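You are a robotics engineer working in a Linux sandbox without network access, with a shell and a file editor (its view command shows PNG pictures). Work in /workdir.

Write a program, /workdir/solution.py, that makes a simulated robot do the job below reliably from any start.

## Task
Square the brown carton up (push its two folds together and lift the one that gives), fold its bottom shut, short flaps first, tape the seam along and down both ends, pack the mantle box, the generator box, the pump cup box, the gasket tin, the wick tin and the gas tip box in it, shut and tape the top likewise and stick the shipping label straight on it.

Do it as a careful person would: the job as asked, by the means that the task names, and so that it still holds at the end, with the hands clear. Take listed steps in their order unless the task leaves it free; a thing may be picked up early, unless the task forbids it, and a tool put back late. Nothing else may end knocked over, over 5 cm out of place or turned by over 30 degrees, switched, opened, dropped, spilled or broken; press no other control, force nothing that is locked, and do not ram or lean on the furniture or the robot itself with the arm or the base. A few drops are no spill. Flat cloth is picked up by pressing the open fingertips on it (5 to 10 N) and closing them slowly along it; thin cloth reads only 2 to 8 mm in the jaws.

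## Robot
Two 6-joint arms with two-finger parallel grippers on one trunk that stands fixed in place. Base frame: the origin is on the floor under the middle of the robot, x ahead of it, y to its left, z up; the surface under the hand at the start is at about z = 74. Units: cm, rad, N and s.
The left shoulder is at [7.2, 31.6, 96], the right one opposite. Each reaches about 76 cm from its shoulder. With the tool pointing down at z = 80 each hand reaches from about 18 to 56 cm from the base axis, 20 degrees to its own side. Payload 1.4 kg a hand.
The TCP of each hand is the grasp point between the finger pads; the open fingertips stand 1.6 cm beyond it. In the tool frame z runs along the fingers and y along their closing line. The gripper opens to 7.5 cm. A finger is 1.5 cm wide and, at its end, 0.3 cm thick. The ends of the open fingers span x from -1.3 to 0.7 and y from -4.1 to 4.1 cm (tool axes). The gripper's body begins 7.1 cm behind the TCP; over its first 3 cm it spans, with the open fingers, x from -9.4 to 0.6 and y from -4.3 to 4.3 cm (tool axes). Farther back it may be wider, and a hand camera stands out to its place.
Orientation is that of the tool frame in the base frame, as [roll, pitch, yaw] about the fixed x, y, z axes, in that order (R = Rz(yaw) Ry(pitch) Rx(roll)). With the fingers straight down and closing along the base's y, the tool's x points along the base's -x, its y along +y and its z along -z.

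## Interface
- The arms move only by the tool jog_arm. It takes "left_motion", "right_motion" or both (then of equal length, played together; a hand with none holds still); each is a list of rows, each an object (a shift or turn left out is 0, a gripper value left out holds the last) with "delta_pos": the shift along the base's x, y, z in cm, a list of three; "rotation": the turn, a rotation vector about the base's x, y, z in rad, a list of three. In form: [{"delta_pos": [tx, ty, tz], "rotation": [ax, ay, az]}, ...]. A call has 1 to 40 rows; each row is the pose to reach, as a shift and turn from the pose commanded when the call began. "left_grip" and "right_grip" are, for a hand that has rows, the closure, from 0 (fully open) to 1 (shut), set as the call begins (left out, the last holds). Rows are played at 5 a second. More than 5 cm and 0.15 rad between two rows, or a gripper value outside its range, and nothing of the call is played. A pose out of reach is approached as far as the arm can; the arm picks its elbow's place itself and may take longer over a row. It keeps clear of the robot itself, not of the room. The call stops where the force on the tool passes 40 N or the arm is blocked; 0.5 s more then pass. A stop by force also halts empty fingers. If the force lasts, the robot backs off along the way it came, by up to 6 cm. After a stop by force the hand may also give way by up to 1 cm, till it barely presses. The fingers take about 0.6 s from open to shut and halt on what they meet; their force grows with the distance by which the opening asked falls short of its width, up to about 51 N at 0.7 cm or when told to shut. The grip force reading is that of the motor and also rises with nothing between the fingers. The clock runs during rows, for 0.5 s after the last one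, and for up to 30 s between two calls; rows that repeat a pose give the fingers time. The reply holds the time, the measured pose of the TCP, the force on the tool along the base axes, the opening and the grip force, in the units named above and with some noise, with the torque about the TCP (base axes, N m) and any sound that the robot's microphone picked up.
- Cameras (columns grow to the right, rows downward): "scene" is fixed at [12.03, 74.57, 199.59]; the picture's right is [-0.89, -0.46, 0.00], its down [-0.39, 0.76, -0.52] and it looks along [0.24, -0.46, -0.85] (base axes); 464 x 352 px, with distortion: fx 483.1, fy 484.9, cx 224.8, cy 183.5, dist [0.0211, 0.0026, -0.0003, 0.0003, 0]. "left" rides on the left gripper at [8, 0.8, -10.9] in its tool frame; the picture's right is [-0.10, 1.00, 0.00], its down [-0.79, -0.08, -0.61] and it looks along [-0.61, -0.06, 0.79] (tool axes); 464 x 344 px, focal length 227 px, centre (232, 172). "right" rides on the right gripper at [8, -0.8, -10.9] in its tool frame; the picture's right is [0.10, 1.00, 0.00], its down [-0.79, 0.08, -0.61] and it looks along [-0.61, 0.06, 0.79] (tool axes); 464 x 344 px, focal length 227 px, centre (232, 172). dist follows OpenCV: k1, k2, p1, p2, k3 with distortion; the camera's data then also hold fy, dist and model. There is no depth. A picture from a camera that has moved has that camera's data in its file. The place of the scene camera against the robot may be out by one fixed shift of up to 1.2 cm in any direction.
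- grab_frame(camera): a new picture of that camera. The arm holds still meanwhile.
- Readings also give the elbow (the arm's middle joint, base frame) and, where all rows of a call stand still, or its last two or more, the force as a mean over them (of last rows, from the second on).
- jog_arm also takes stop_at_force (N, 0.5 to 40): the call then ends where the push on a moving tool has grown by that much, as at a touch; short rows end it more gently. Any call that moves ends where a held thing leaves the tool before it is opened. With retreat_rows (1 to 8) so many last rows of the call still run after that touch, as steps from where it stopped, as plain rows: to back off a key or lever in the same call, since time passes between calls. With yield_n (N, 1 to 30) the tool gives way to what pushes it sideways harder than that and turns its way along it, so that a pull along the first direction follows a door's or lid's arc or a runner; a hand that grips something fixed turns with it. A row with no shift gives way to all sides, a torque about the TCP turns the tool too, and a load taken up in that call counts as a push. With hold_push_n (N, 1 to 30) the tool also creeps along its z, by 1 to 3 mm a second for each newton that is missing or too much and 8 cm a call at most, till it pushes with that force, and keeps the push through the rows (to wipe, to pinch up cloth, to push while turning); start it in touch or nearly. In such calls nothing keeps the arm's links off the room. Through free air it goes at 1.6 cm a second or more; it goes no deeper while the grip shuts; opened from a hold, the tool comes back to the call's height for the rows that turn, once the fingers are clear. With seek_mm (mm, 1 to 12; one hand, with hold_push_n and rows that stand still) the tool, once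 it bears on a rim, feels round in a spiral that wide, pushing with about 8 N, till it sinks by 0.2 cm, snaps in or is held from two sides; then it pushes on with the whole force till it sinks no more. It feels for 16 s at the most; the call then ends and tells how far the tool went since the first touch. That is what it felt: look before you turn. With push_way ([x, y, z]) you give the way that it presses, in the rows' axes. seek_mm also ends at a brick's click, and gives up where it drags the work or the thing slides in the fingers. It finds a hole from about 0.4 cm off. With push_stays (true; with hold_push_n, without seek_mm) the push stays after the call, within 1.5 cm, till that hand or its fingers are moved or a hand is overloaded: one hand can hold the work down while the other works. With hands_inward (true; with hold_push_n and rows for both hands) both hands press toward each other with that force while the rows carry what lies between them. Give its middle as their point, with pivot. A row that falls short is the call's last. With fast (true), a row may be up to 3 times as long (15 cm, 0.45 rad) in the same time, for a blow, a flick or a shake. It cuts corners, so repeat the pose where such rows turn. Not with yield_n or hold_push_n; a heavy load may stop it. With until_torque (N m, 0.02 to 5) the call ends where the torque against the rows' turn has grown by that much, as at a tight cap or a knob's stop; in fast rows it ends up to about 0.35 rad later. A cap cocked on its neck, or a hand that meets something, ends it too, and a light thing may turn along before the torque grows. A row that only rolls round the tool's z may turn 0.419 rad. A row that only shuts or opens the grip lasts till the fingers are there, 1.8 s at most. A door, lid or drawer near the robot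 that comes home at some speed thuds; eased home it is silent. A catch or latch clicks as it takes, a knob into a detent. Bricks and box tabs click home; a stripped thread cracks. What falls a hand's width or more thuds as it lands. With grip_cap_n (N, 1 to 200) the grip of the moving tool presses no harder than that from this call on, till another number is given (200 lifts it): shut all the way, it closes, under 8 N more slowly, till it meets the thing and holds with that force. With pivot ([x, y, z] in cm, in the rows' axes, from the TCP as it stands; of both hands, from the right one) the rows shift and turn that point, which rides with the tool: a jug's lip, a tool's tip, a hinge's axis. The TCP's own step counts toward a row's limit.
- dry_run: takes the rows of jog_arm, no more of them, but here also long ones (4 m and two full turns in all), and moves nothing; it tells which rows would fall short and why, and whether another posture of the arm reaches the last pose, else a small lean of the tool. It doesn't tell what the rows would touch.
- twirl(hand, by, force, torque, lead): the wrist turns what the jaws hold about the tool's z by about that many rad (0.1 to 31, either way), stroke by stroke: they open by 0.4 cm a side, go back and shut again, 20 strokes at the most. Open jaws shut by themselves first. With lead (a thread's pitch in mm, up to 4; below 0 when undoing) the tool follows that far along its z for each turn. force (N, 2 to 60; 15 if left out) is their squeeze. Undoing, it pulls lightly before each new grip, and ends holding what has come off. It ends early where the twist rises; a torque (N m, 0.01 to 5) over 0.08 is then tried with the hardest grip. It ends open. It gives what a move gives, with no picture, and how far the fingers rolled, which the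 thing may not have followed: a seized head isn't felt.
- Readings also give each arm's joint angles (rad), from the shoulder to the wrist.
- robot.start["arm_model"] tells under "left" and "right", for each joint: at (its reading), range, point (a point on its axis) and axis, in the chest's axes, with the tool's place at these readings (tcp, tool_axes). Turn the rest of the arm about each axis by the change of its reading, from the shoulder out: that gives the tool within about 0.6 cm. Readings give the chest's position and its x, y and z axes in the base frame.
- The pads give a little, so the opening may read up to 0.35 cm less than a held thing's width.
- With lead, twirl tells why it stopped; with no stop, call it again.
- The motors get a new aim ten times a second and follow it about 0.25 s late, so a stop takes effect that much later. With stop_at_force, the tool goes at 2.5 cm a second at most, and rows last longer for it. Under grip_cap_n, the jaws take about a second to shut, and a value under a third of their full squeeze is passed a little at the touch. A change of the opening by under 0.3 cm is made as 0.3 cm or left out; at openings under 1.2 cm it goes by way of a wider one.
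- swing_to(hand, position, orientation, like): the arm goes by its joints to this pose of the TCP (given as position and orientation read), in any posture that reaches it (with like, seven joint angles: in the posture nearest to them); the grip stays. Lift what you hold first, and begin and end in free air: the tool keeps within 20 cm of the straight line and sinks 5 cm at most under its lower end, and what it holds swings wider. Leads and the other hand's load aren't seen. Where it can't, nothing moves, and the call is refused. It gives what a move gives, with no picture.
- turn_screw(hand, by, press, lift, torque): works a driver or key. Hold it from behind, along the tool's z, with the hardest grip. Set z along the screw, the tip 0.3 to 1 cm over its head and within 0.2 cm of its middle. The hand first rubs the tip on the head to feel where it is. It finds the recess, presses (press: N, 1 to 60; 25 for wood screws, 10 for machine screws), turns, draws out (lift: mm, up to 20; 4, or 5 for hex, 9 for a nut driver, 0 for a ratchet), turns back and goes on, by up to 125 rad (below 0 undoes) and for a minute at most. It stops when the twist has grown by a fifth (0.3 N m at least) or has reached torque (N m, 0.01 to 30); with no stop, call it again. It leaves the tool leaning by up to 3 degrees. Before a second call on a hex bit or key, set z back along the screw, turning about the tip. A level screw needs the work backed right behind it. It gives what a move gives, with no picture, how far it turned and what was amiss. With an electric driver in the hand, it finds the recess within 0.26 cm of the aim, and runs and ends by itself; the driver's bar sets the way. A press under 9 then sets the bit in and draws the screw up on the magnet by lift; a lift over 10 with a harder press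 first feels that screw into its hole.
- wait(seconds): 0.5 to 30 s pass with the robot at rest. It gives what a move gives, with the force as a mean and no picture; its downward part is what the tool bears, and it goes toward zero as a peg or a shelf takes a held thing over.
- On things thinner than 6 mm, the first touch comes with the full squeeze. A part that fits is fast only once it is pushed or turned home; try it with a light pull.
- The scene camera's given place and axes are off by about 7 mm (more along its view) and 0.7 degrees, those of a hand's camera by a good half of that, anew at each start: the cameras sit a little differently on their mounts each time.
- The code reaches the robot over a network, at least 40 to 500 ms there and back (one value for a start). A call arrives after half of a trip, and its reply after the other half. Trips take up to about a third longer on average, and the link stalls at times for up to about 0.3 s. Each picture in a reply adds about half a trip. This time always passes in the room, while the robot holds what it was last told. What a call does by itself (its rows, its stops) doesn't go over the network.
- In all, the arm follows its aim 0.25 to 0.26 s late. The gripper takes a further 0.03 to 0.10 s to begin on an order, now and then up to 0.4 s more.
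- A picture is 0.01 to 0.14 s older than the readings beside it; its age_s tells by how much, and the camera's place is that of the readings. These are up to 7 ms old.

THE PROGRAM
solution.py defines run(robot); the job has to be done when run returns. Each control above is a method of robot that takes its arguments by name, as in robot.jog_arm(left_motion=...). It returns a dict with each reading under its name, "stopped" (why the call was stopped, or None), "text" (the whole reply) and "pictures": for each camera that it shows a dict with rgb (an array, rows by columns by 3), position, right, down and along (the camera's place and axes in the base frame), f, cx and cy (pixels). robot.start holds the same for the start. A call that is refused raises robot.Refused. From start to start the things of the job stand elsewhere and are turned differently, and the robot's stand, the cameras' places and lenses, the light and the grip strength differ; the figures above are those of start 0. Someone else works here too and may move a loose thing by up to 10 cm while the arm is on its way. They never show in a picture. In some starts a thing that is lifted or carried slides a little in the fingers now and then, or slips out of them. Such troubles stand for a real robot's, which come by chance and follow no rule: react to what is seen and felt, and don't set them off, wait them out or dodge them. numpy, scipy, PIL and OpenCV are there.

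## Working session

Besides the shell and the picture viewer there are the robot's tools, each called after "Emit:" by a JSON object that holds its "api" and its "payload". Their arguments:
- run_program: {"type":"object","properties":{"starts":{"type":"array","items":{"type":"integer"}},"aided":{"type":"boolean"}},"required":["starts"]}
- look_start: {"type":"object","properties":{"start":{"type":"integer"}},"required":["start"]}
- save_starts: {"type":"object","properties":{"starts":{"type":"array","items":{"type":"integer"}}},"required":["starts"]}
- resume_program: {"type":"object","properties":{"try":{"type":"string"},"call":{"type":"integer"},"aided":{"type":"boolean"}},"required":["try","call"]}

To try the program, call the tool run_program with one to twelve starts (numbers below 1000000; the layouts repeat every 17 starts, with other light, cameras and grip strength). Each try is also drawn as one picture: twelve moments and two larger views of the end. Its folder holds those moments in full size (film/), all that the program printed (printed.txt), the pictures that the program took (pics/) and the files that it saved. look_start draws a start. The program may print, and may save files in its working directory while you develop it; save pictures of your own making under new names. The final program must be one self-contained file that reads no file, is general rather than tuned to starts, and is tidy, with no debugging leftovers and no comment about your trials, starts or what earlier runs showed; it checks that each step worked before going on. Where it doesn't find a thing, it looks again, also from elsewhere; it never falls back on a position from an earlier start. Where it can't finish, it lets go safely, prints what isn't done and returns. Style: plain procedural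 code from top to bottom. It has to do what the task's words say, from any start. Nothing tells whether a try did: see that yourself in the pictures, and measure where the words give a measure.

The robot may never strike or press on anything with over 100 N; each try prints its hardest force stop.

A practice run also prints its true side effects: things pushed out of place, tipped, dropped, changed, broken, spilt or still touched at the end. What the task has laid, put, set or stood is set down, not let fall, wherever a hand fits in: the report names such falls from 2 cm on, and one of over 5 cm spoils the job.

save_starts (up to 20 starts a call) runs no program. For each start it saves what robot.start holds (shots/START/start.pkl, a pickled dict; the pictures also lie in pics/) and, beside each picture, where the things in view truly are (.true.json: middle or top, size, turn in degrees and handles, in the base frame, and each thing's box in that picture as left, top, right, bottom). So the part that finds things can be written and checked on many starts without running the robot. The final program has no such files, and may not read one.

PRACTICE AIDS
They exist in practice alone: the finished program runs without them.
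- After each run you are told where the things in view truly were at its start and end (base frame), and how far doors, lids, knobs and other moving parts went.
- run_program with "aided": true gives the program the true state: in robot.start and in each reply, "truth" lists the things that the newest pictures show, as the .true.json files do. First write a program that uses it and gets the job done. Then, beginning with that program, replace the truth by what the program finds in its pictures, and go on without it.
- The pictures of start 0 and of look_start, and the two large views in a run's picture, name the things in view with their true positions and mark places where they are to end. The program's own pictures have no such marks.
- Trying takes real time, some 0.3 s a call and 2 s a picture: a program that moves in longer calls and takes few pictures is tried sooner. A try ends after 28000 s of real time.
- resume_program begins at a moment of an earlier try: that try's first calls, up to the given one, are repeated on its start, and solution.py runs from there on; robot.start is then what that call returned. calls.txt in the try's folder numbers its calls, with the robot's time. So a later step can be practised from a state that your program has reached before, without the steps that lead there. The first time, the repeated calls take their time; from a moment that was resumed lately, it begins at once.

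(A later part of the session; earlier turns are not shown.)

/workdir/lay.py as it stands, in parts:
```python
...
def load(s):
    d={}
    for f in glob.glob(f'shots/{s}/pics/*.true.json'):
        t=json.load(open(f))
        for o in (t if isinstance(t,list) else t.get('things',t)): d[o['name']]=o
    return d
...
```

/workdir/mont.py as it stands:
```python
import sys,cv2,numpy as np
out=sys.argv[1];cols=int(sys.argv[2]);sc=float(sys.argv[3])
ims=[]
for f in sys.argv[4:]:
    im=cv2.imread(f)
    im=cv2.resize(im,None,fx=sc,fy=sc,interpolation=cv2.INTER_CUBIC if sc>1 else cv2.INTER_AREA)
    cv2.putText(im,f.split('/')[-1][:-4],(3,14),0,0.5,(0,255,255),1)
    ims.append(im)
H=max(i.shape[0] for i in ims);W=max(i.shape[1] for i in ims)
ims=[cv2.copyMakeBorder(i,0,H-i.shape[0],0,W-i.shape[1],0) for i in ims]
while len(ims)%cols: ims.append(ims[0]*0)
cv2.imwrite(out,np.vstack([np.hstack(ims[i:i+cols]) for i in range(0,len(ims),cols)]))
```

```bash
cd /workdir; ls
```

```text
__pycache__
an1.py
an2.py
an3.py
an4.py
an5.py
an6.py
e1.py
e10.py
e2.py
e3.py
e4.py
e5.py
e6.py
e7.py
e8.py
e9.py
fake.py
kin.py
lay.py
lib0.py
lib1.py
mk.sh
mont.py
pics
runs
shots
solution.py
start0
v
warp.py
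```

```bash
cd /workdir; cat lib0.py lib1.py e10.py; cat mk.sh; cat fake.py
```

```text
import math, pickle
import cv2
import numpy as np
from scipy.spatial.transform import Rotation as Rot
np.set_printoptions(precision=2, suppress=True, linewidth=160)
SIDE = {'left': 1.0, 'right': -1.0}
X, Y, Z = np.eye(3)
TABLE = 74.0
def vec(*a): return np.array(a, float)
def unit(v):
    v = np.asarray(v, float)
    return v / np.linalg.norm(v)
def turn(axis, deg): return Rot.from_rotvec(unit(axis) * math.radians(deg)).as_matrix()
def tool(z, x):
    z = unit(z); x = np.asarray(x, float); x = unit(x - z * (x @ z))
    return np.array([x, np.cross(z, x), z]).T
R0 = np.array([[0, 0, 1.], [0, 1, 0], [-1, 0, 0]])
LO = np.array([-2.58, -1.536, 0.035, -1.536, 0.035, -2.06]); HI = np.array([3.02, 2.06, 3.054, 1.536, 3.107, 2.06])
L1, L2, B2 = 26.4, math.hypot(24.5, 6), math.atan2(6, 24.5)
def wrap(a): return (a + math.pi) % (2 * math.pi) - math.pi
def ik(h, p, R):
    """joint angles (six), margin to the nearest limit in rad, and points of the arm"""
    s = SIDE[h]
    w = p - 16.63 * R[:, 2] - 4.4 * R[:, 0]
    d = w - vec(6, 30 * s, 95.98)
    a1 = math.atan2(d[1], d[0])
    c1, s1 = math.cos(a1), math.sin(a1)
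    M = np.array([[c1, s1, 0], [-s1, c1, 0], [0, 0, 1]]) @ R @ R0.T
    a5 = math.asin(max(-1, min(1, M[1, 0])))
    pit = math.atan2(-M[2, 0], M[0, 0])
    a6 = math.atan2(-M[1, 2], M[1, 1])
    r = math.hypot(d[0], d[1]) - 2 - 7.4 * math.cos(pit); z = d[2] + 7.4 * math.sin(pit)
    D = math.hypot(r, z)
    c = (D * D - L1 * L1 - L2 * L2) / (2 * L1 * L2)
    e = math.acos(max(-1, min(1, c)))
    a2 = math.atan2(r, z) - math.atan2(L2 * math.sin(e), L1 + L2 * math.cos(e))
    a3 = e - (math.pi / 2 - B2)
    a4 = wrap(pit - a2 - a3)
    q = np.array([-s * a1, a2, a3 + math.pi / 2, a4, math.pi / 2 + s * a5, -s * a6])
    m = min((q - LO).min(), (HI - q).min(), (L1 + L2 - D) / 10)
    u = vec(c1, s1, 0); sh = vec(6, 30 * s, 95.98) + 2 * u
    return q, m, np.array([sh, sh + L1 * (u * math.sin(a2) + Z * math.cos(a2)), sh + r * u + z * Z, w])
def Rof(o): return Rot.from_euler('xyz', o).as_matrix()
def rv(A, B): return Rot.from_matrix(B @ A.T).as_rotvec()
def fk(h, q):
    """TCP, tool axes, and each joint's point and axis"""
    s = SIDE[h]
    steps = [(vec(6, 30 * s, 95.98), -s * Z, q[0]), (2 * X, Y, q[1]), (L1 * Z, Y, q[2] - math.pi / 2), (vec(24.5, 0, 6), Y, q[3]),
             (7.4 * X, s * Z, q[4] - math.pi / 2), (0 * X, -s * X, q[5])]
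    p, R, pts, axs = np.zeros(3), np.eye(3), [], []
    for off, ax, a in steps:
        p = p + R @ off; pts.append(p); axs.append(R @ ax)
        R = R @ Rot.from_rotvec(ax * a).as_matrix()
    return p + R @ vec(16.63, 0, -4.4), R @ R0, np.array(pts), np.array(axs)
def jac(h, q):
    p, R, pts, axs = fk(h, q)
    return np.vstack([np.cross(axs, p - pts).T / 100, axs.T])
KP = np.array([80, 80, 80, 10, 10, 10.])
def loaded(h, p, R, F, T=(0, 0, 0)):
    q = ik(h, np.asarray(p, float), R)[0]
    return fk(h, q + jac(h, q).T @ np.r_[F, T] / KP)[:2]
def outward(h, p): return unit((np.asarray(p, float) - vec(6, 30 * SIDE[h], 0)) * [1, 1, 0])
def lean(h, p, R, want=0.12):
    """R, leant away from the shoulder by as little as reaching p takes"""
    ax = np.cross(outward(h, p), Z)
    for a in range(0, 62, 2):
        A = turn(ax, a) @ R
        if ik(h, np.asarray(p, float), A)[1] > want: break
    return A
def project(cam, P):
    d = np.asarray(P, float) - cam['position']
    z = d @ cam['along']; x = d @ cam['right'] / z; y = d @ cam['down'] / z
    if 'dist' in cam:
        k1, k2, p1, p2, k3 = cam['dist']; r2 = x * x + y * y; k = 1 + r2 * (k1 + r2 * (k2 + r2 * k3))
        x, y = x * k + 2 * p1 * x * y + p2 * (r2 + 2 * x * x), y * k + p1 * (r2 + 2 * y * y) + 2 * p2 * x * y
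    return np.stack([cam['cx'] + cam['f'] * x, cam['cy'] + cam.get('fy', cam['f']) * y], -1)
BAND = np.array([4.5, 13, 9, 5, 5, 7]) * 1e-3
class S: pass
FAKE = False; FAKEY = 2.6
def init(robot):
    S.robot = robot; S.r = robot.start; S.n = 0; S.truth = {}; S.log = []
    S.cmd, S.aim, S.off, S.bias = {}, {}, {}, {}
    for h in SIDE: resync(h)
def resync(h):
    S.cmd[h] = pose(h); S.aim[h] = pose(h) + (np.zeros(3),); S.off[h] = np.zeros(6); S.bias[h] = np.zeros(6)
def pose(h): return np.array(S.r[h + '_position'], float), Rof(S.r[h + '_orientation'])
def force(h): return np.array(S.r[h + '_contact_force'], float)
def fm(v, d=1): return '[' + ' '.join('%.*f' % (d, x) for x in v) + ']'
def extra(r):
    return ' | '.join(l[:170] for l in r['text'].split('\n') if not l.startswith(('clock', 'left_', 'right_', 'chest', 'stopped')) and 'joints allow' not in l and 'stops so far' not in l)
def report(tag, hs):
    S.log.append(({k: v for k, v in S.r.items() if k not in ('pictures', 'arm_model')}, dict(S.cmd), dict(S.aim)))
    pickle.dump(S.log, open('log.pkl', 'wb'))
    if tag in ('#', 'fix') and not S.r['stopped'] and not extra(S.r): return
    for h in hs:
        p, R = pose(h)
        print('%d %s %s p%s e%s a%s F%s w%.2f' % (S.n, tag, h[0], fm(p), fm(p - S.aim[h][0]), fm(np.degrees(rv(S.aim[h][1], R)), 0), fm(force(h), 0), S.r[h + '_gripper_width']), *([(S.r['stopped'] or '')[:110], extra(S.r)] if h == hs[-1] else []))
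def path(moves, step=2.6, ang=0.08, grip=None, tag='', hold=0, **kw):
    """moves: hand -> list of (p, R[, F]); equal lengths"""
    hs = list(moves); aims = {h: [] for h in hs}; cur = {h: S.aim[h] for h in hs}
    for k in range(len(moves[hs[0]])):
        nxt = {h: (np.asarray(moves[h][k][0], float), moves[h][k][1], np.asarray(moves[h][k][2], float) if len(moves[h][k]) > 2 else np.zeros(3)) for h in hs}
        n = max(max(np.linalg.norm(nxt[h][0] - cur[h][0]) / step, np.linalg.norm(rv(cur[h][1], nxt[h][1])) / ang, np.linalg.norm(nxt[h][2] - cur[h][2]) / 1.8) for h in hs)
        n = max(1, math.ceil(n))
        for h in hs:
            (p0, A, F0), (p1, B, F1) = cur[h], nxt[h]; w = rv(A, B)
            aims[h] += [(p0 + (p1 - p0) * i / n, Rot.from_rotvec(w * i / n).as_matrix() @ A, F0 + (F1 - F0) * i / n) for i in range(1, n + 1)]
        cur = nxt
    for h in hs: aims[h] += [aims[h][-1]] * hold
    for i in range(0, len(aims[hs[0]]), 40):
        a = dict(kw); worst = (9,)
        for h in hs:
            p0, A = S.cmd[h]; q0 = ik(h, *S.aim[h][:2])[0]; rows = []
            for p, R, F in aims[h][i:i + 40]:
                q, m, _ = ik(h, p, R)
                if FAKE: m = min(m, (_[3][0] - 24 + (_[3][2] - 84) * 1.5) / 10 + .05) if _[3][2] < 90 else m
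                if FAKE and m < worst[0]: worst = (m, h, p, q)
                if m < -.03 and not FAKE: raise RuntimeError('IK %s %s %s %s' % (h, tag, fm(p), fm(q, 2)))
                S.off[h] = np.clip(S.off[h] + 4 * (q - q0), -BAND, BAND); q0 = q
                c = fk(h, np.clip(q + S.off[h] + S.bias[h] + jac(h, q)[:3].T @ F / KP, LO + .005, HI - .005))[:2]
                rows.append({'delta_pos': [float(v) for v in c[0] - p0], 'rotation': [float(v) for v in rv(A, c[1])]})
                S.cmd[h] = c; S.aim[h] = (p, R, F)
            a[h + '_motion'] = rows
            if grip and h in grip: a[h + '_grip'] = grip[h]
        if FAKE and worst[0] < .08: print('MARGIN %.2f' % worst[0], worst[1], tag, S.n, fm(worst[2]), fm(worst[3], 2))
        S.r = S.robot.jog_arm(**a); S.n += 1
        report(tag, hs)
        if S.r['stopped'] or 'out of reach' in S.r['text']:
            for h in hs: resync(h)
            return False
    return True
def go(h, p, R=None, F=(0, 0, 0), grip=None, **kw):
    return path({h: [(p, S.aim[h][1] if R is None else R, F)]}, grip=None if grip is None else {h: grip}, **kw)
def grip(h, g, hold=3, **kw): return go(h, *S.aim[h], grip=g, hold=hold, tag='grip', **kw)
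def trim(h, tol=0.12, n=2):
    for i in range(n):
        p, R = pose(h)
        if np.linalg.norm(p - S.aim[h][0]) < tol: break
        e = ik(h, *S.aim[h][:2])[0] - ik(h, p, R)[0]
        q = ik(h, *S.cmd[h])[0] - ik(h, p, R)[0]
        new = np.where(np.abs(e) > .002, np.sign(e) * BAND, S.off[h])
        S.bias[h] += np.where(new * S.off[h] > 0, e, 0); S.off[h] = new
        go(h, *S.aim[h], tag='fix')
def swing(h, p, R):
    q, m, _ = ik(h, np.asarray(p, float), R)
    if m < 0: print('  IK! swing', q)
    S.r = S.robot.swing_to(hand=h, position=[float(v) for v in p], orientation=[float(v) for v in Rot.from_matrix(R).as_euler('xyz')], like=[float(v) for v in np.insert(q, 2, 0)]); S.n += 1
    resync(h); S.cmd[h] = (np.asarray(p, float), R); S.aim[h] = S.cmd[h] + (np.zeros(3),); report('swing', [h])
def snap(c):
    r = S.robot.grab_frame(camera=c); S.n += 1
    S.truth = {o['name']: o for o in r.get('truth') or []}
    return r['pictures'][c]
def carton(all=False):
    t = S.truth
    s = ' '.join('%s=%.0f' % (''.join(w[0] for w in n.split()[2:]), o['now']) for n, o in t.items() if 'now' in o and 'carton' in n and (all or abs(o['now']) > .6))
    for n in ['brown carton', 'red tape gun']:
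        if n in t: s += ' | %s %s y%.0f t%.0f' % (n.split()[-1], fm(t[n]['centre']), t[n]['yaw'], t[n]['tilt'])
    print('   T', S.n, s)
def flat(cam='scene'):
    if FAKE: return vec(50 if FAKEY>-10 else 54,FAKEY+7.5,74),-Y,X
    snap(cam);carton()
    o=S.truth['brown carton inside']; c=np.array(o['top']);c[2]=74
    u=turn(Z,o['yaw'])@X; n=np.cross(Z,u)
    return c+4.45*n,u,n
def touch(h, p, R, down=1.0):
    """p: where the TCP should meet the surface; returns the height at which it does"""
    go(h, p - down * Z, R, step=.35, tag='#', hold=1)
    return pose(h)[0][2]
def back(cam='scene'):
    """frame of the back wall: origin at flat-coordinates (0,0) on its inner face, columns u,n,m"""
    if FAKE: return np.zeros(3),np.eye(3)
    snap(cam); carton()
    o=S.truth['brown carton back wall']; n=-unit(o['axis']); d=np.array(o['pivot'])-o['centre']; d-=n*(d@n)
    u=turn(n,-.9)@unit(d); m=np.cross(u,n)
    return np.array(o['pivot'])-26*u, np.array([u,n,m]).T
def save(name, cam):
    c = snap(cam); cv2.imwrite(name + '.png', c['rgb'][:, :, ::-1]); return c
def look(h, at, frm, up):
    """tool pose that puts the camera of hand h at frm, looking at at; up: rough direction of the tool's x"""
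    s = SIDE[h]; al = unit([-.61, -.06 * s, .79]); A = tool(al, X); B = tool(np.asarray(at, float) - frm, up); R = B @ A.T
    return np.asarray(frm, float) - R @ vec(8, .8 * s, -10.9), R
def gun():
    o = S.truth['red tape gun']; f = turn(Z, o['yaw']) @ X; t = np.cross(Z, f)
    return np.array(o['centre']) + 14.15 * f - 5.05 * t, f, t
def ongun(roller, f, t, sig=30, a=19.5):
    s = np.cross(f, t); g = math.radians(sig)
    return roller - a * f + 2.8 * t, tool(f * math.sin(g) - s * math.cos(g), -f * math.cos(g) - s * math.sin(g))
def gunpose(roller, d, lam):
    l = math.radians(lam)
    return roller, -Z * math.cos(l) - d * math.sin(l), -d * math.cos(l) + Z * math.sin(l)
def box(cam='scene',guess=None):
    """centre and axes u,n,m of the squared carton"""
    if FAKE: return guess or (vec(45,-5,86.7),np.array([X,-Z,Y]).T)
    snap(cam); carton()
    o=S.truth['brown carton back wall']; n=-unit(o['axis']); d=np.array(o['pivot'])-o['centre']; d-=n*(d@n)
    u=turn(n,-.9)@unit(d); m=np.cross(u,n); t=math.radians(180-o['now'])
    return np.array(o['centre'])-7.5*(u*math.cos(t)+m*math.sin(t))-.18*m, np.array([u,n,m]).T
def margin(h,L): return min(ik(h,np.asarray(w[0],float),w[1])[1] for w in L)
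def both(L,**kw):
    return path({h:[f(h) for f in L] for h in SIDE},**kw)
def effort(h):
    """force that the hand exerts, from the joints' deflection"""
    q=ik(h,*pose(h))[0]; d=ik(h,*S.cmd[h])[0]-q; d=d-np.clip(d,-BAND*.7,BAND*.7); J=jac(h,q)[:3].T
    return np.linalg.lstsq(J/(KP*BAND)[:,None],d/BAND,rcond=None)[0]
PS=-12
def flapframe(u,n,b):
    b,ps=np.radians([b,PS]); d=n*np.cos(b)-Z*np.sin(b)
    return tool(d*np.cos(ps)+u*np.sin(ps),u)
def grip_flap(c,u,n):
    P=tool(-Z+.5*n+.75*u,-n)
    def ap(z): return c+9*u+1.5*n+Z*z-1.5*P[:,2]
    R=flapframe(u,n,30)
    def at(nn,z,w=7.5,R=R): return c+14*u+nn*n+Z*z-1.6*R[:,2]+(w/2+.3)*R[:,1]*np.sign(R[2,1])-.5*R[:,0]
    path({'left':[(ap(14)-10*u,P),(ap(3.5),P)],'right':[(at(-12,12)+6*u,R),(at(-14,3),R)]},tag='#',grip={'left':1,'right':0})
    path({'left':[(ap(.5),P),(ap(.5),P,-12*Z)]},step=.4,tag='#')
    zr=touch('right',at(-14,0),R)-at(0,0)[2]
    path({'right':[(at(-14,zr),R),(at(-11,zr),R)]},step=.4,tag='#')
    n0=(pose('right')[0]-at(0,0))@n
    go('right',at(n0+.1,zr+1.4),R,1*n+1*Z,step=.4,tag='#')
    go('right',at(n0+3,zr+.9),R,4*n+1*Z,step=.4,tag='#')
    n1=(pose('right')[0]-at(0,0))@n
    print('zr %.1f n0 %.1f n1 %.1f'%(zr,n0,n1))
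    go('right',at(n1,zr+.7),R,step=.4,tag='#')
    path({'left':[(ap(.5),P),(ap(4),P),(ap(10)-12*u,P)]},step=2,tag='#')
    R2=flapframe(u,n,27)
    go('right',at(n1+1.2,zr+7.5,.4,R2),R2,step=1,grip=1,hold=4)
def square(c,u,n,top=120):
    far=c+12.7*n
    def at(h,t,lift=0):
        pit=np.interp(t,[35,90],[15,5]); T=turn(-u,pit); N,M=T@n,T@Z
        t=math.radians(t); a=u*math.cos(t)+M*math.sin(t); out=np.cross(a,N)
        fold=far-12.7*N-11*u+.35*M+6*(1-math.cos(t))*u
        if h=='right': return fold+15*a+9.5*u-10.4*N+1.2*M,flapframe(u,n,10+pit)
        R=tool(-Z+.45*n+(.8+.5*(1-math.cos(t)))*u,-u-n)
        return fold+3.5*a+.6*out-1.5*R[:,2]+lift*Z,R
    p,R=at('left',35,9)
    path({'right':[at('right',35)],'left':[(p-2.5*u,R)]},tag='#',step=1.5); back()
    go('left',*at('left',35),step=.8); back()
    for t in (60,90,top):
        both([lambda h:at(h,t-15),lambda h:at(h,t)],step=.8,tag='#'); back()
    both([lambda h:at(h,105),lambda h:at(h,90)],step=.8,tag='#'); back()
    p,R=at('left',90)
    path({'left':[(p-4*u+3*Z,R),(vec(38,35,95),R)]},tag='#'); back()
def stand(W,u,n):
    p,R=S.aim['right'][:2]
    B=np.array([u,n,Z]).T; Rg=B.T@flapframe(u,n,0)
    def at(pitch,yaw): return turn(Z,-yaw)@turn(Y,pitch)@np.array([-Y,X,Z]).T@Rg
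    end=vec(W[0]+1.5,W[1]-8.6,97)
    path({'right':[(p+5*Z,at(30,0)),(vec(38,(p[1]+end[1])/2,102),at(60,0)),(end+vec(-5,0,4),at(75,45)),(end+vec(-2,0,2),at(80,90))]},step=1.5,ang=.07,tag='hang');print(*box())
    go('right',end,step=.5,hold=2);print(*box())
    grip('right',.6);go('right',end+vec(-4,-2,6),at(70,70),tag='#');print(*box())
def run(robot):
    init(robot)
    c,u,n=flat()
    grip_flap(c,u,n)
    o,B=back();print(fm(B.T@(pose('right')[0]-o)))
    if S.r['right_gripper_width']<.15 and not FAKE: return
    square(c,u,n)
    stand((45,-6),u,n)
#!/bin/sh
cat lib0.py lib1.py "$@" > solution.py; python3 -m py_compile solution.py
"""kinematic stand-in: python3 fake.py [run folder [log index]] ; reports IK margins"""
import sys,pickle,numpy as np
g={}; exec(open('solution.py').read(),g); g['FAKE']=True; import os; g['FAKEY']=float(os.environ.get('FY',2.6))
from scipy.spatial.transform import Rotation as Rot
st=pickle.load(open('shots/1/start.pkl','rb'))
if len(sys.argv)>1:
    st=dict(st,**pickle.load(open(sys.argv[1]+'/log.pkl','rb'))[int(sys.argv[2]) if len(sys.argv)>2 else -1][0])
st['text']='';st['stopped']=None
class Robot:
    start=st
    def put(self):
        S=g['S']; r=dict(S.r)
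        for h in g['SIDE']:
            r[h+'_position']=list(S.aim[h][0]); r[h+'_orientation']=list(Rot.from_matrix(S.aim[h][1]).as_euler('xyz'))
        return r
    def jog_arm(self,**a): return self.put()
    def wait(self,**a): return self.put()
    def swing_to(self,hand,position,orientation,like):
        return dict(g['S'].r,**{hand+'_position':position,hand+'_orientation':orientation})
    def grab_frame(self,camera): return {'pictures':st['pictures'],'truth':[]}
g['report']=lambda tag,hs:None
g['run'](Robot())
```

Emit:
{"api": "run_program", "payload": {"starts": [1], "aided": true}}

```text
start 1: the program crashed; ended at 38 s after 17 calls; force stops 0; side effects: or carton left is still touched; or carton back bottom is still touched; picture: runs/050_start1/film.png
truly, at the start (base frame, cm): brown carton middle [51.4, 10.1, 74.2], turned -88.0 degrees; mantle box middle [43.4, 39.2, 76.7], turned 67.0 degrees; brown carton inside top [46.9, 9.9, 81.8], turned -88.0 degrees; generator box middle [63.7, 32.1, 76.4], turned 68.0 degrees; pump cup box middle [47.1, 49.1, 76.6], turned 72.0 degrees; gasket tin middle [53.0, 35.1, 76.4], turned 67.0 degrees; wick tin middle [56.9, 45.4, 76.8], turned 72.0 degrees; gas tip box middle [67.6, 42.4, 76.5], turned 72.0 degrees; shipping label middle [54.4, -39.9, 82.7], turned -89.0 degrees; brown carton back bottom flap middle [43.0, -5.2, 75.1], turned to 0.0 degrees (shut 90.0, open 0.0); brown carton front bottom flap middle [42.5, 9.8, 74.2], turned to 0.0 degrees (shut 90.0, open 0.0); brown carton left bottom flap middle [42.8, 13.3, 74.8], turned to 0.0 degrees (shut 90.0, open 0.0); brown carton back wall middle [51.9, -4.9, 75.1], turned to 178.0 degrees (shut 90.0, open 0.0); brown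 carton left wall middle [51.3, 13.6, 74.8], turned to 2.0 degrees (shut 90.0, open 0.0); brown carton back top flap middle [60.7, -4.7, 75.1], turned to 0.0 degrees (shut 90.0, open 0.0); red tape gun middle [53.5, -24.4, 78.1], turned 1.0 degrees
truly, at the end (base frame, cm): brown carton middle [51.3, 13.0, 79.9], turned -82.0 degrees; mantle box middle [43.4, 39.2, 76.7], turned 67.0 degrees; brown carton inside top [50.3, 13.5, 88.7], turned -82.0 degrees; generator box middle [63.7, 32.1, 76.4], turned 68.0 degrees; pump cup box middle [47.1, 49.1, 76.6], turned 72.0 degrees; gasket tin middle [53.0, 35.1, 76.4], turned 67.0 degrees; wick tin middle [56.9, 45.4, 76.8], turned 72.0 degrees; gas tip box middle [67.6, 42.4, 76.5], turned 72.0 degrees; shipping label middle [54.4, -39.9, 82.7], turned -89.0 degrees; brown carton left wall middle [51.6, 16.9, 81.5], turned to 12.9 degrees (shut 90.0, open 0.0); brown carton back bottom flap middle [46.7, -1.8, 88.2], turned to -2.0 degrees (shut 90.0, open 0.0); brown carton right bottom flap middle [46.6, -5.7, 86.2], turned to -1.1 degrees (shut 90.0, open 0.0); brown carton left top flap middle [59.4, 17.7, 78.1], turned to -1.3 degrees (shut 90.0, open 0.0); brown carton left bottom flap middle [43.9, 16.2, 85.0], turned to -0.0 degrees (shut 90.0, open 0.0); brown carton front top flap middle [59.4, 13.8, 76.4], turned to 1.6 degrees (shut 90.0, open 0.0); brown carton front bottom flap middle [43.2, 12.2, 83.5], turned to 0.1 degrees (shut 90.0, open 0.0)
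truly, parts that move: brown carton back bottom flap turns from 90 (shut) to 0 (open) degrees: 0 at the start, -11.1 to 0 on the way, -2 at the end; brown carton front bottom flap turns from 90 (shut) to 0 (open) degrees: 0 at the start, 0 to 0.1 on the way, 0.1 at the end; brown carton left bottom flap turns from 90 (shut) to 0 (open) degrees: 0 at the start, 0 to 0 on the way, -0 at the end; brown carton back wall turns from 90 (shut) to 0 (open) degrees: 178 at the start, 169.4 to 178 on the way, 169.4 at the end; brown carton left wall turns from 90 (shut) to 0 (open) degrees: 2 at the start, 2 to 12.9 on the way, 12.9 at the end; brown carton back top flap turns from 90 (shut) to 0 (open) degrees: 0 at the start, 0 to 0 on the way, 0 at the end; brown carton front top flap turns from 90 (shut) to 0 (open) degrees: 0 at the start, 0 to 1.8 on the way, 1.6 at the end; brown carton left top flap turns from 90 (shut) to 0 (open) degrees: 0 at the start, -1.3 to 0 on the way, -1.3 at the end
   T 1 bw=178 lw=2 | carton [51.4 10.1 74.2] y-88 t0 | gun [53.5 -24.4 78.1] y1 t0
zr 0.0 n0 -11.6 n1 -9.0
10  r p[42.8 -4.3 82.8] e[0.0 -0.2 0.0] a[-1 -0 -0] F[2 2 -3] w0.27  
   T 11 bbf=-11 rbf=-1 lw=2 bw=178 ltf=-1 | carton [52.5 10.1 77.6] y-84 t15
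[13.2 -12.2 1.8]
   T 13 bbf=-5 rbf=-1 lw=5 bw=175 ltf=-1 | carton [53.4 11.8 81.9] y-84 t22
14  l p[52.1 18.3 81.5] e[0.4 -0.1 0.4] a[-0 -1 -0] F[3 1 2] w0.00  
   T 15 bbf=-3 lw=11 rbf=-1 ltf=-1 bw=169 | carton [52.3 11.2 79.7] y-84 t25
   T 17 lw=13 bbf=-2 rbf=-1 ltf=-1 ftf=2 | carton [51.3 13.0 79.9] y-82 t24
Traceback (most recent call last):
  File "solution.py", line 258, in run
    square(c,u,n)
    ~~~~~~^^^^^^^
  File "solution.py", line 240, in square
    both([lambda h:at(h,t-15),lambda h:at(h,t)],step=.8,tag='#'); back()
                                                                  ~~~~^^
  File "solution.py", line 173, in back
    o=S.truth['brown carton back wall']; n=-unit(o['axis']); d=np.array(o['pivot'])-o['centre']; d-=n*(d@n)
      ~~~~~~~^^^^^^^^^^^^^^^^^^^^^^^^^^
KeyError: 'brown carton back wall'
```

View /workdir/runs/050_start1/film.png

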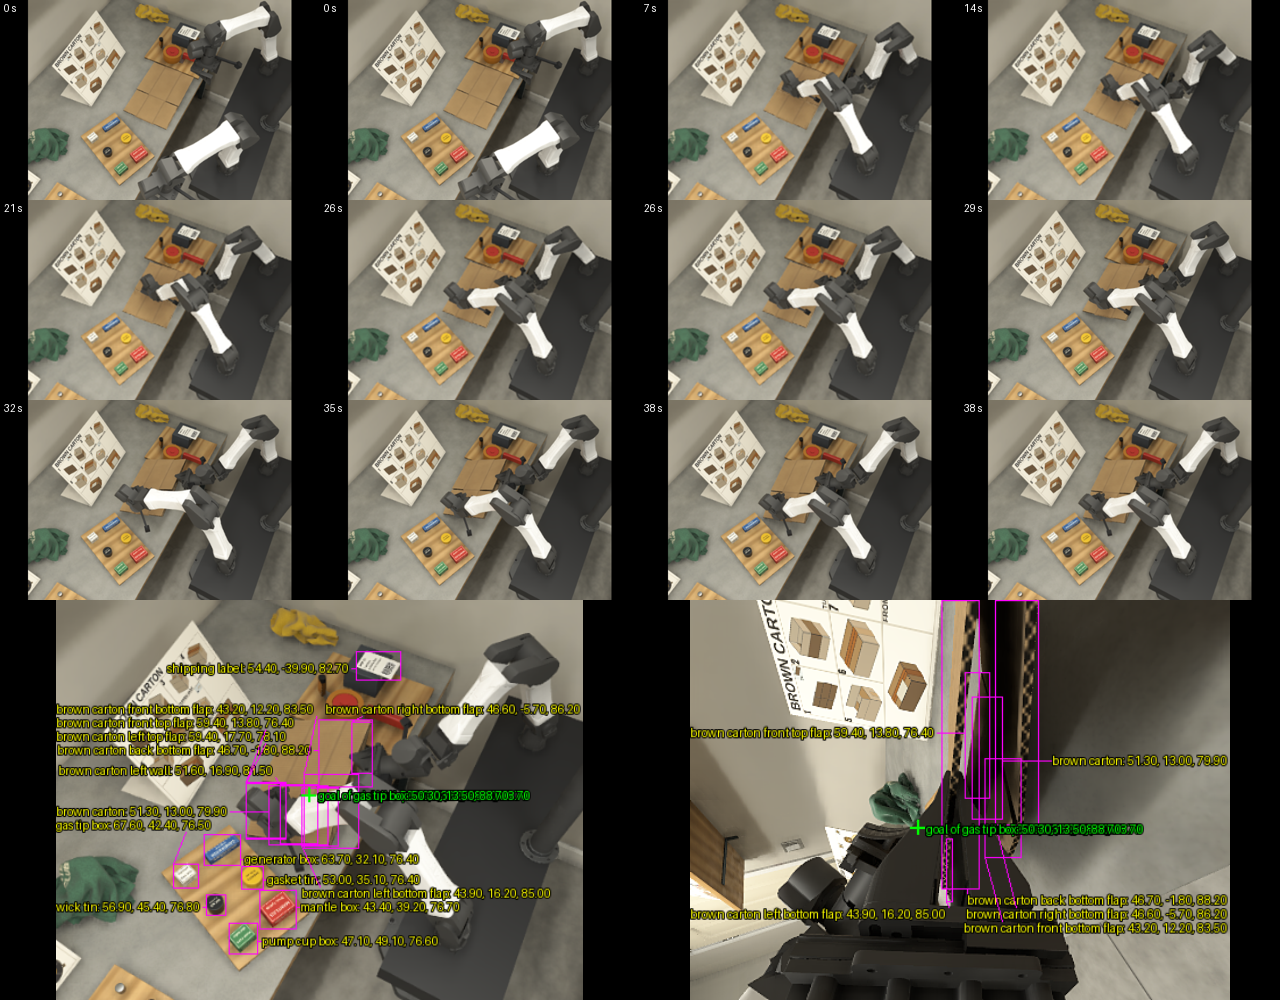

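```bash
cd /workdir; cat runs/050_start1/calls.txt; ls runs/050_start1 runs/050_start1/film runs/050_start1/pics
```

```text
1 0.1 s grab_frame
2 7.2 s jog_arm
3 10.9 s jog_arm
4 14.3 s jog_arm
5 17.2 s jog_arm
6 18.8 s jog_arm
7 21.1 s jog_arm
8 22.4 s jog_arm
9 26.4 s jog_arm
10 28.7 s jog_arm
11 28.9 s grab_frame
12 31.8 s jog_arm
13 32.0 s grab_frame
14 35.2 s jog_arm
15 35.5 s grab_frame
16 37.6 s jog_arm
17 37.9 s grab_frame
runs/050_start1:
calls.txt
film
film.png
log.pkl
pics
printed.txt
solution.py

runs/050_start1/film:
00_0s.png
01_0s.png
02_7s.png
03_14s.png
04_21s.png
05_26s.png
06_26s.png
07_29s.png
08_32s.png
09_35s.png
10_38s.png
11_38s.png

runs/050_start1/pics:
000_left.json
000_left.png
000_right.json
000_right.png
000_scene.json
000_scene.png
001_scene.json
001_scene.png
015_scene.json
015_scene.png
017_scene.json
017_scene.png
019_scene.json
019_scene.png
021_scene.json
021_scene.png
```

```bash
cd /workdir; python3 mont.py v/m.png 2 1.5 runs/050_start1/film/07_29s.png runs/050_start1/film/08_32s.png runs/050_start1/film/09_35s.png runs/050_start1/film/10_38s.png; python3 -c "
import pickle,numpy as np
np.set_printoptions(precision=2,suppress=True,linewidth=160)
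L=pickle.load(open('runs/050_start1/log.pkl','rb'))
for r,c,a in L[-5:]:
    for h in ('left','right'):
        print(h,r[h+'_position'],r[h+'_orientation'],r[h+'_contact_force'],r[h+'_wrist_torque'],a[h][0],r[h+'_gripper_width'])
"; cat e7.py
```

```text
left [52.16, 14.12, 84.81] [-2.466, 0.299, -2.866] [7.4, -0.7, -2.4] [0.07, 0.01, 0.13] [52.16 13.92 85.11] 0.0
right [43.21, -4.01, 78.92] [-2.093, 0.091, -1.344] [1.0, -0.1, 2.6] [-0.08, 0.08, 0.13] [43.41 -4.07 79.05] 7.5
left [52.14, 14.13, 84.77] [-2.466, 0.297, -2.866] [5.2, -0.7, 0.2] [0.04, -0.03, 0.08] [52.16 13.92 85.11] 0.0
right [42.79, -4.29, 82.76] [-2.032, 0.082, -1.351] [1.7, 2.1, -3.4] [0.0, -0.13, 0.0] [42.77 -4.1  82.71] 0.27
left [51.75, 20.97, 89.99] [-2.747, 0.693, 2.655] [5.3, -0.5, -2.1] [0.04, 0.04, 0.08] [51.66 20.91 90.1 ] 0.0
right [44.47, -2.51, 88.81] [-2.033, 0.066, -1.347] [-0.9, -3.9, -3.5] [0.07, 0.12, -0.02] [44.78 -2.05 89.79] 0.27
left [52.13, 18.34, 81.54] [-2.749, 0.712, 2.646] [2.9, 1.2, 2.0] [-0.01, 0.0, -0.1] [51.75 18.41 81.1 ] 0.0
right [44.37, -2.75, 88.58] [-2.049, 0.048, -1.348] [-0.3, -1.2, -2.3] [-0.1, 0.15, 0.0] [44.78 -2.05 89.79] 0.27
left [52.4, 18.02, 81.74] [-2.628, 0.735, 2.744] [1.5, 1.0, 2.2] [-0.02, 0.02, -0.09] [51.51 17.87 80.91] 0.0
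right [43.48, -0.35, 89.83] [-2.015, -0.012, -1.325] [-2.0, -5.7, -0.6] [-0.3, 0.3, 0.1] [44.29  0.8  92.49] 0.27
def run(robot):
    init(robot)
    c,u,n=flat()
    P=tool(-Z+.4*n-.75*u,-n)
    def ap(z): return c+17.5*u+3.5*n+Z*z-1.5*P[:,2]
    def frame(b,ps=22):
        b,ps=np.radians([b,ps])
        d=n*np.cos(b)-Z*np.sin(b)
        return tool(d*np.cos(ps)+u*np.sin(ps),-u)
    R=frame(27)
    def at(nn,z,w=7.5,R=R): return c+18*u+nn*n+Z*z-1.6*R[:,2]+(w/2+.3)*R[:,1]*np.sign(R[2,1])-.5*R[:,0]
    path({'right':[(ap(12),P),(ap(3.5),P)]},tag='#',grip={'right':1},step=1.5)
    go('right',ap(1),step=.4,tag='#');go('right',ap(1),P,-15*Z,step=.4)
    path({'left':[(at(-14,10),R),(at(-14,2),R)]},tag='a',step=1.5,grip={'left':0})
    zr=touch('left',at(-13.8,0),R)-at(0,0)[2]
    go('left',at(-13.8,zr),tag='#')
    go('left',at(-11,zr),step=.4)
    n0=(pose('left')[0]-at(0,0))@n
    print('zr',zr,'n0',n0)
    go('left',at(n0+.1,zr+1.4),R,1*n+2*Z,step=.4)
    snap('left');carton()
    go('left',at(n0+3,zr+.9),R,4*n+2*Z,step=.4)
    snap('left');carton()
    n1=(pose('left')[0]-at(0,0))@n
    go('left',at(n1,zr+.7),R,step=.4)
    go('right',ap(10),P,step=1.5,tag='#')
    snap('left');carton()
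    R2=frame(18)
    go('left',at(n1+.8,zr+6,.4,R2),R2,step=1,grip=1,hold=4)
    snap('left');carton();snap('right')
```

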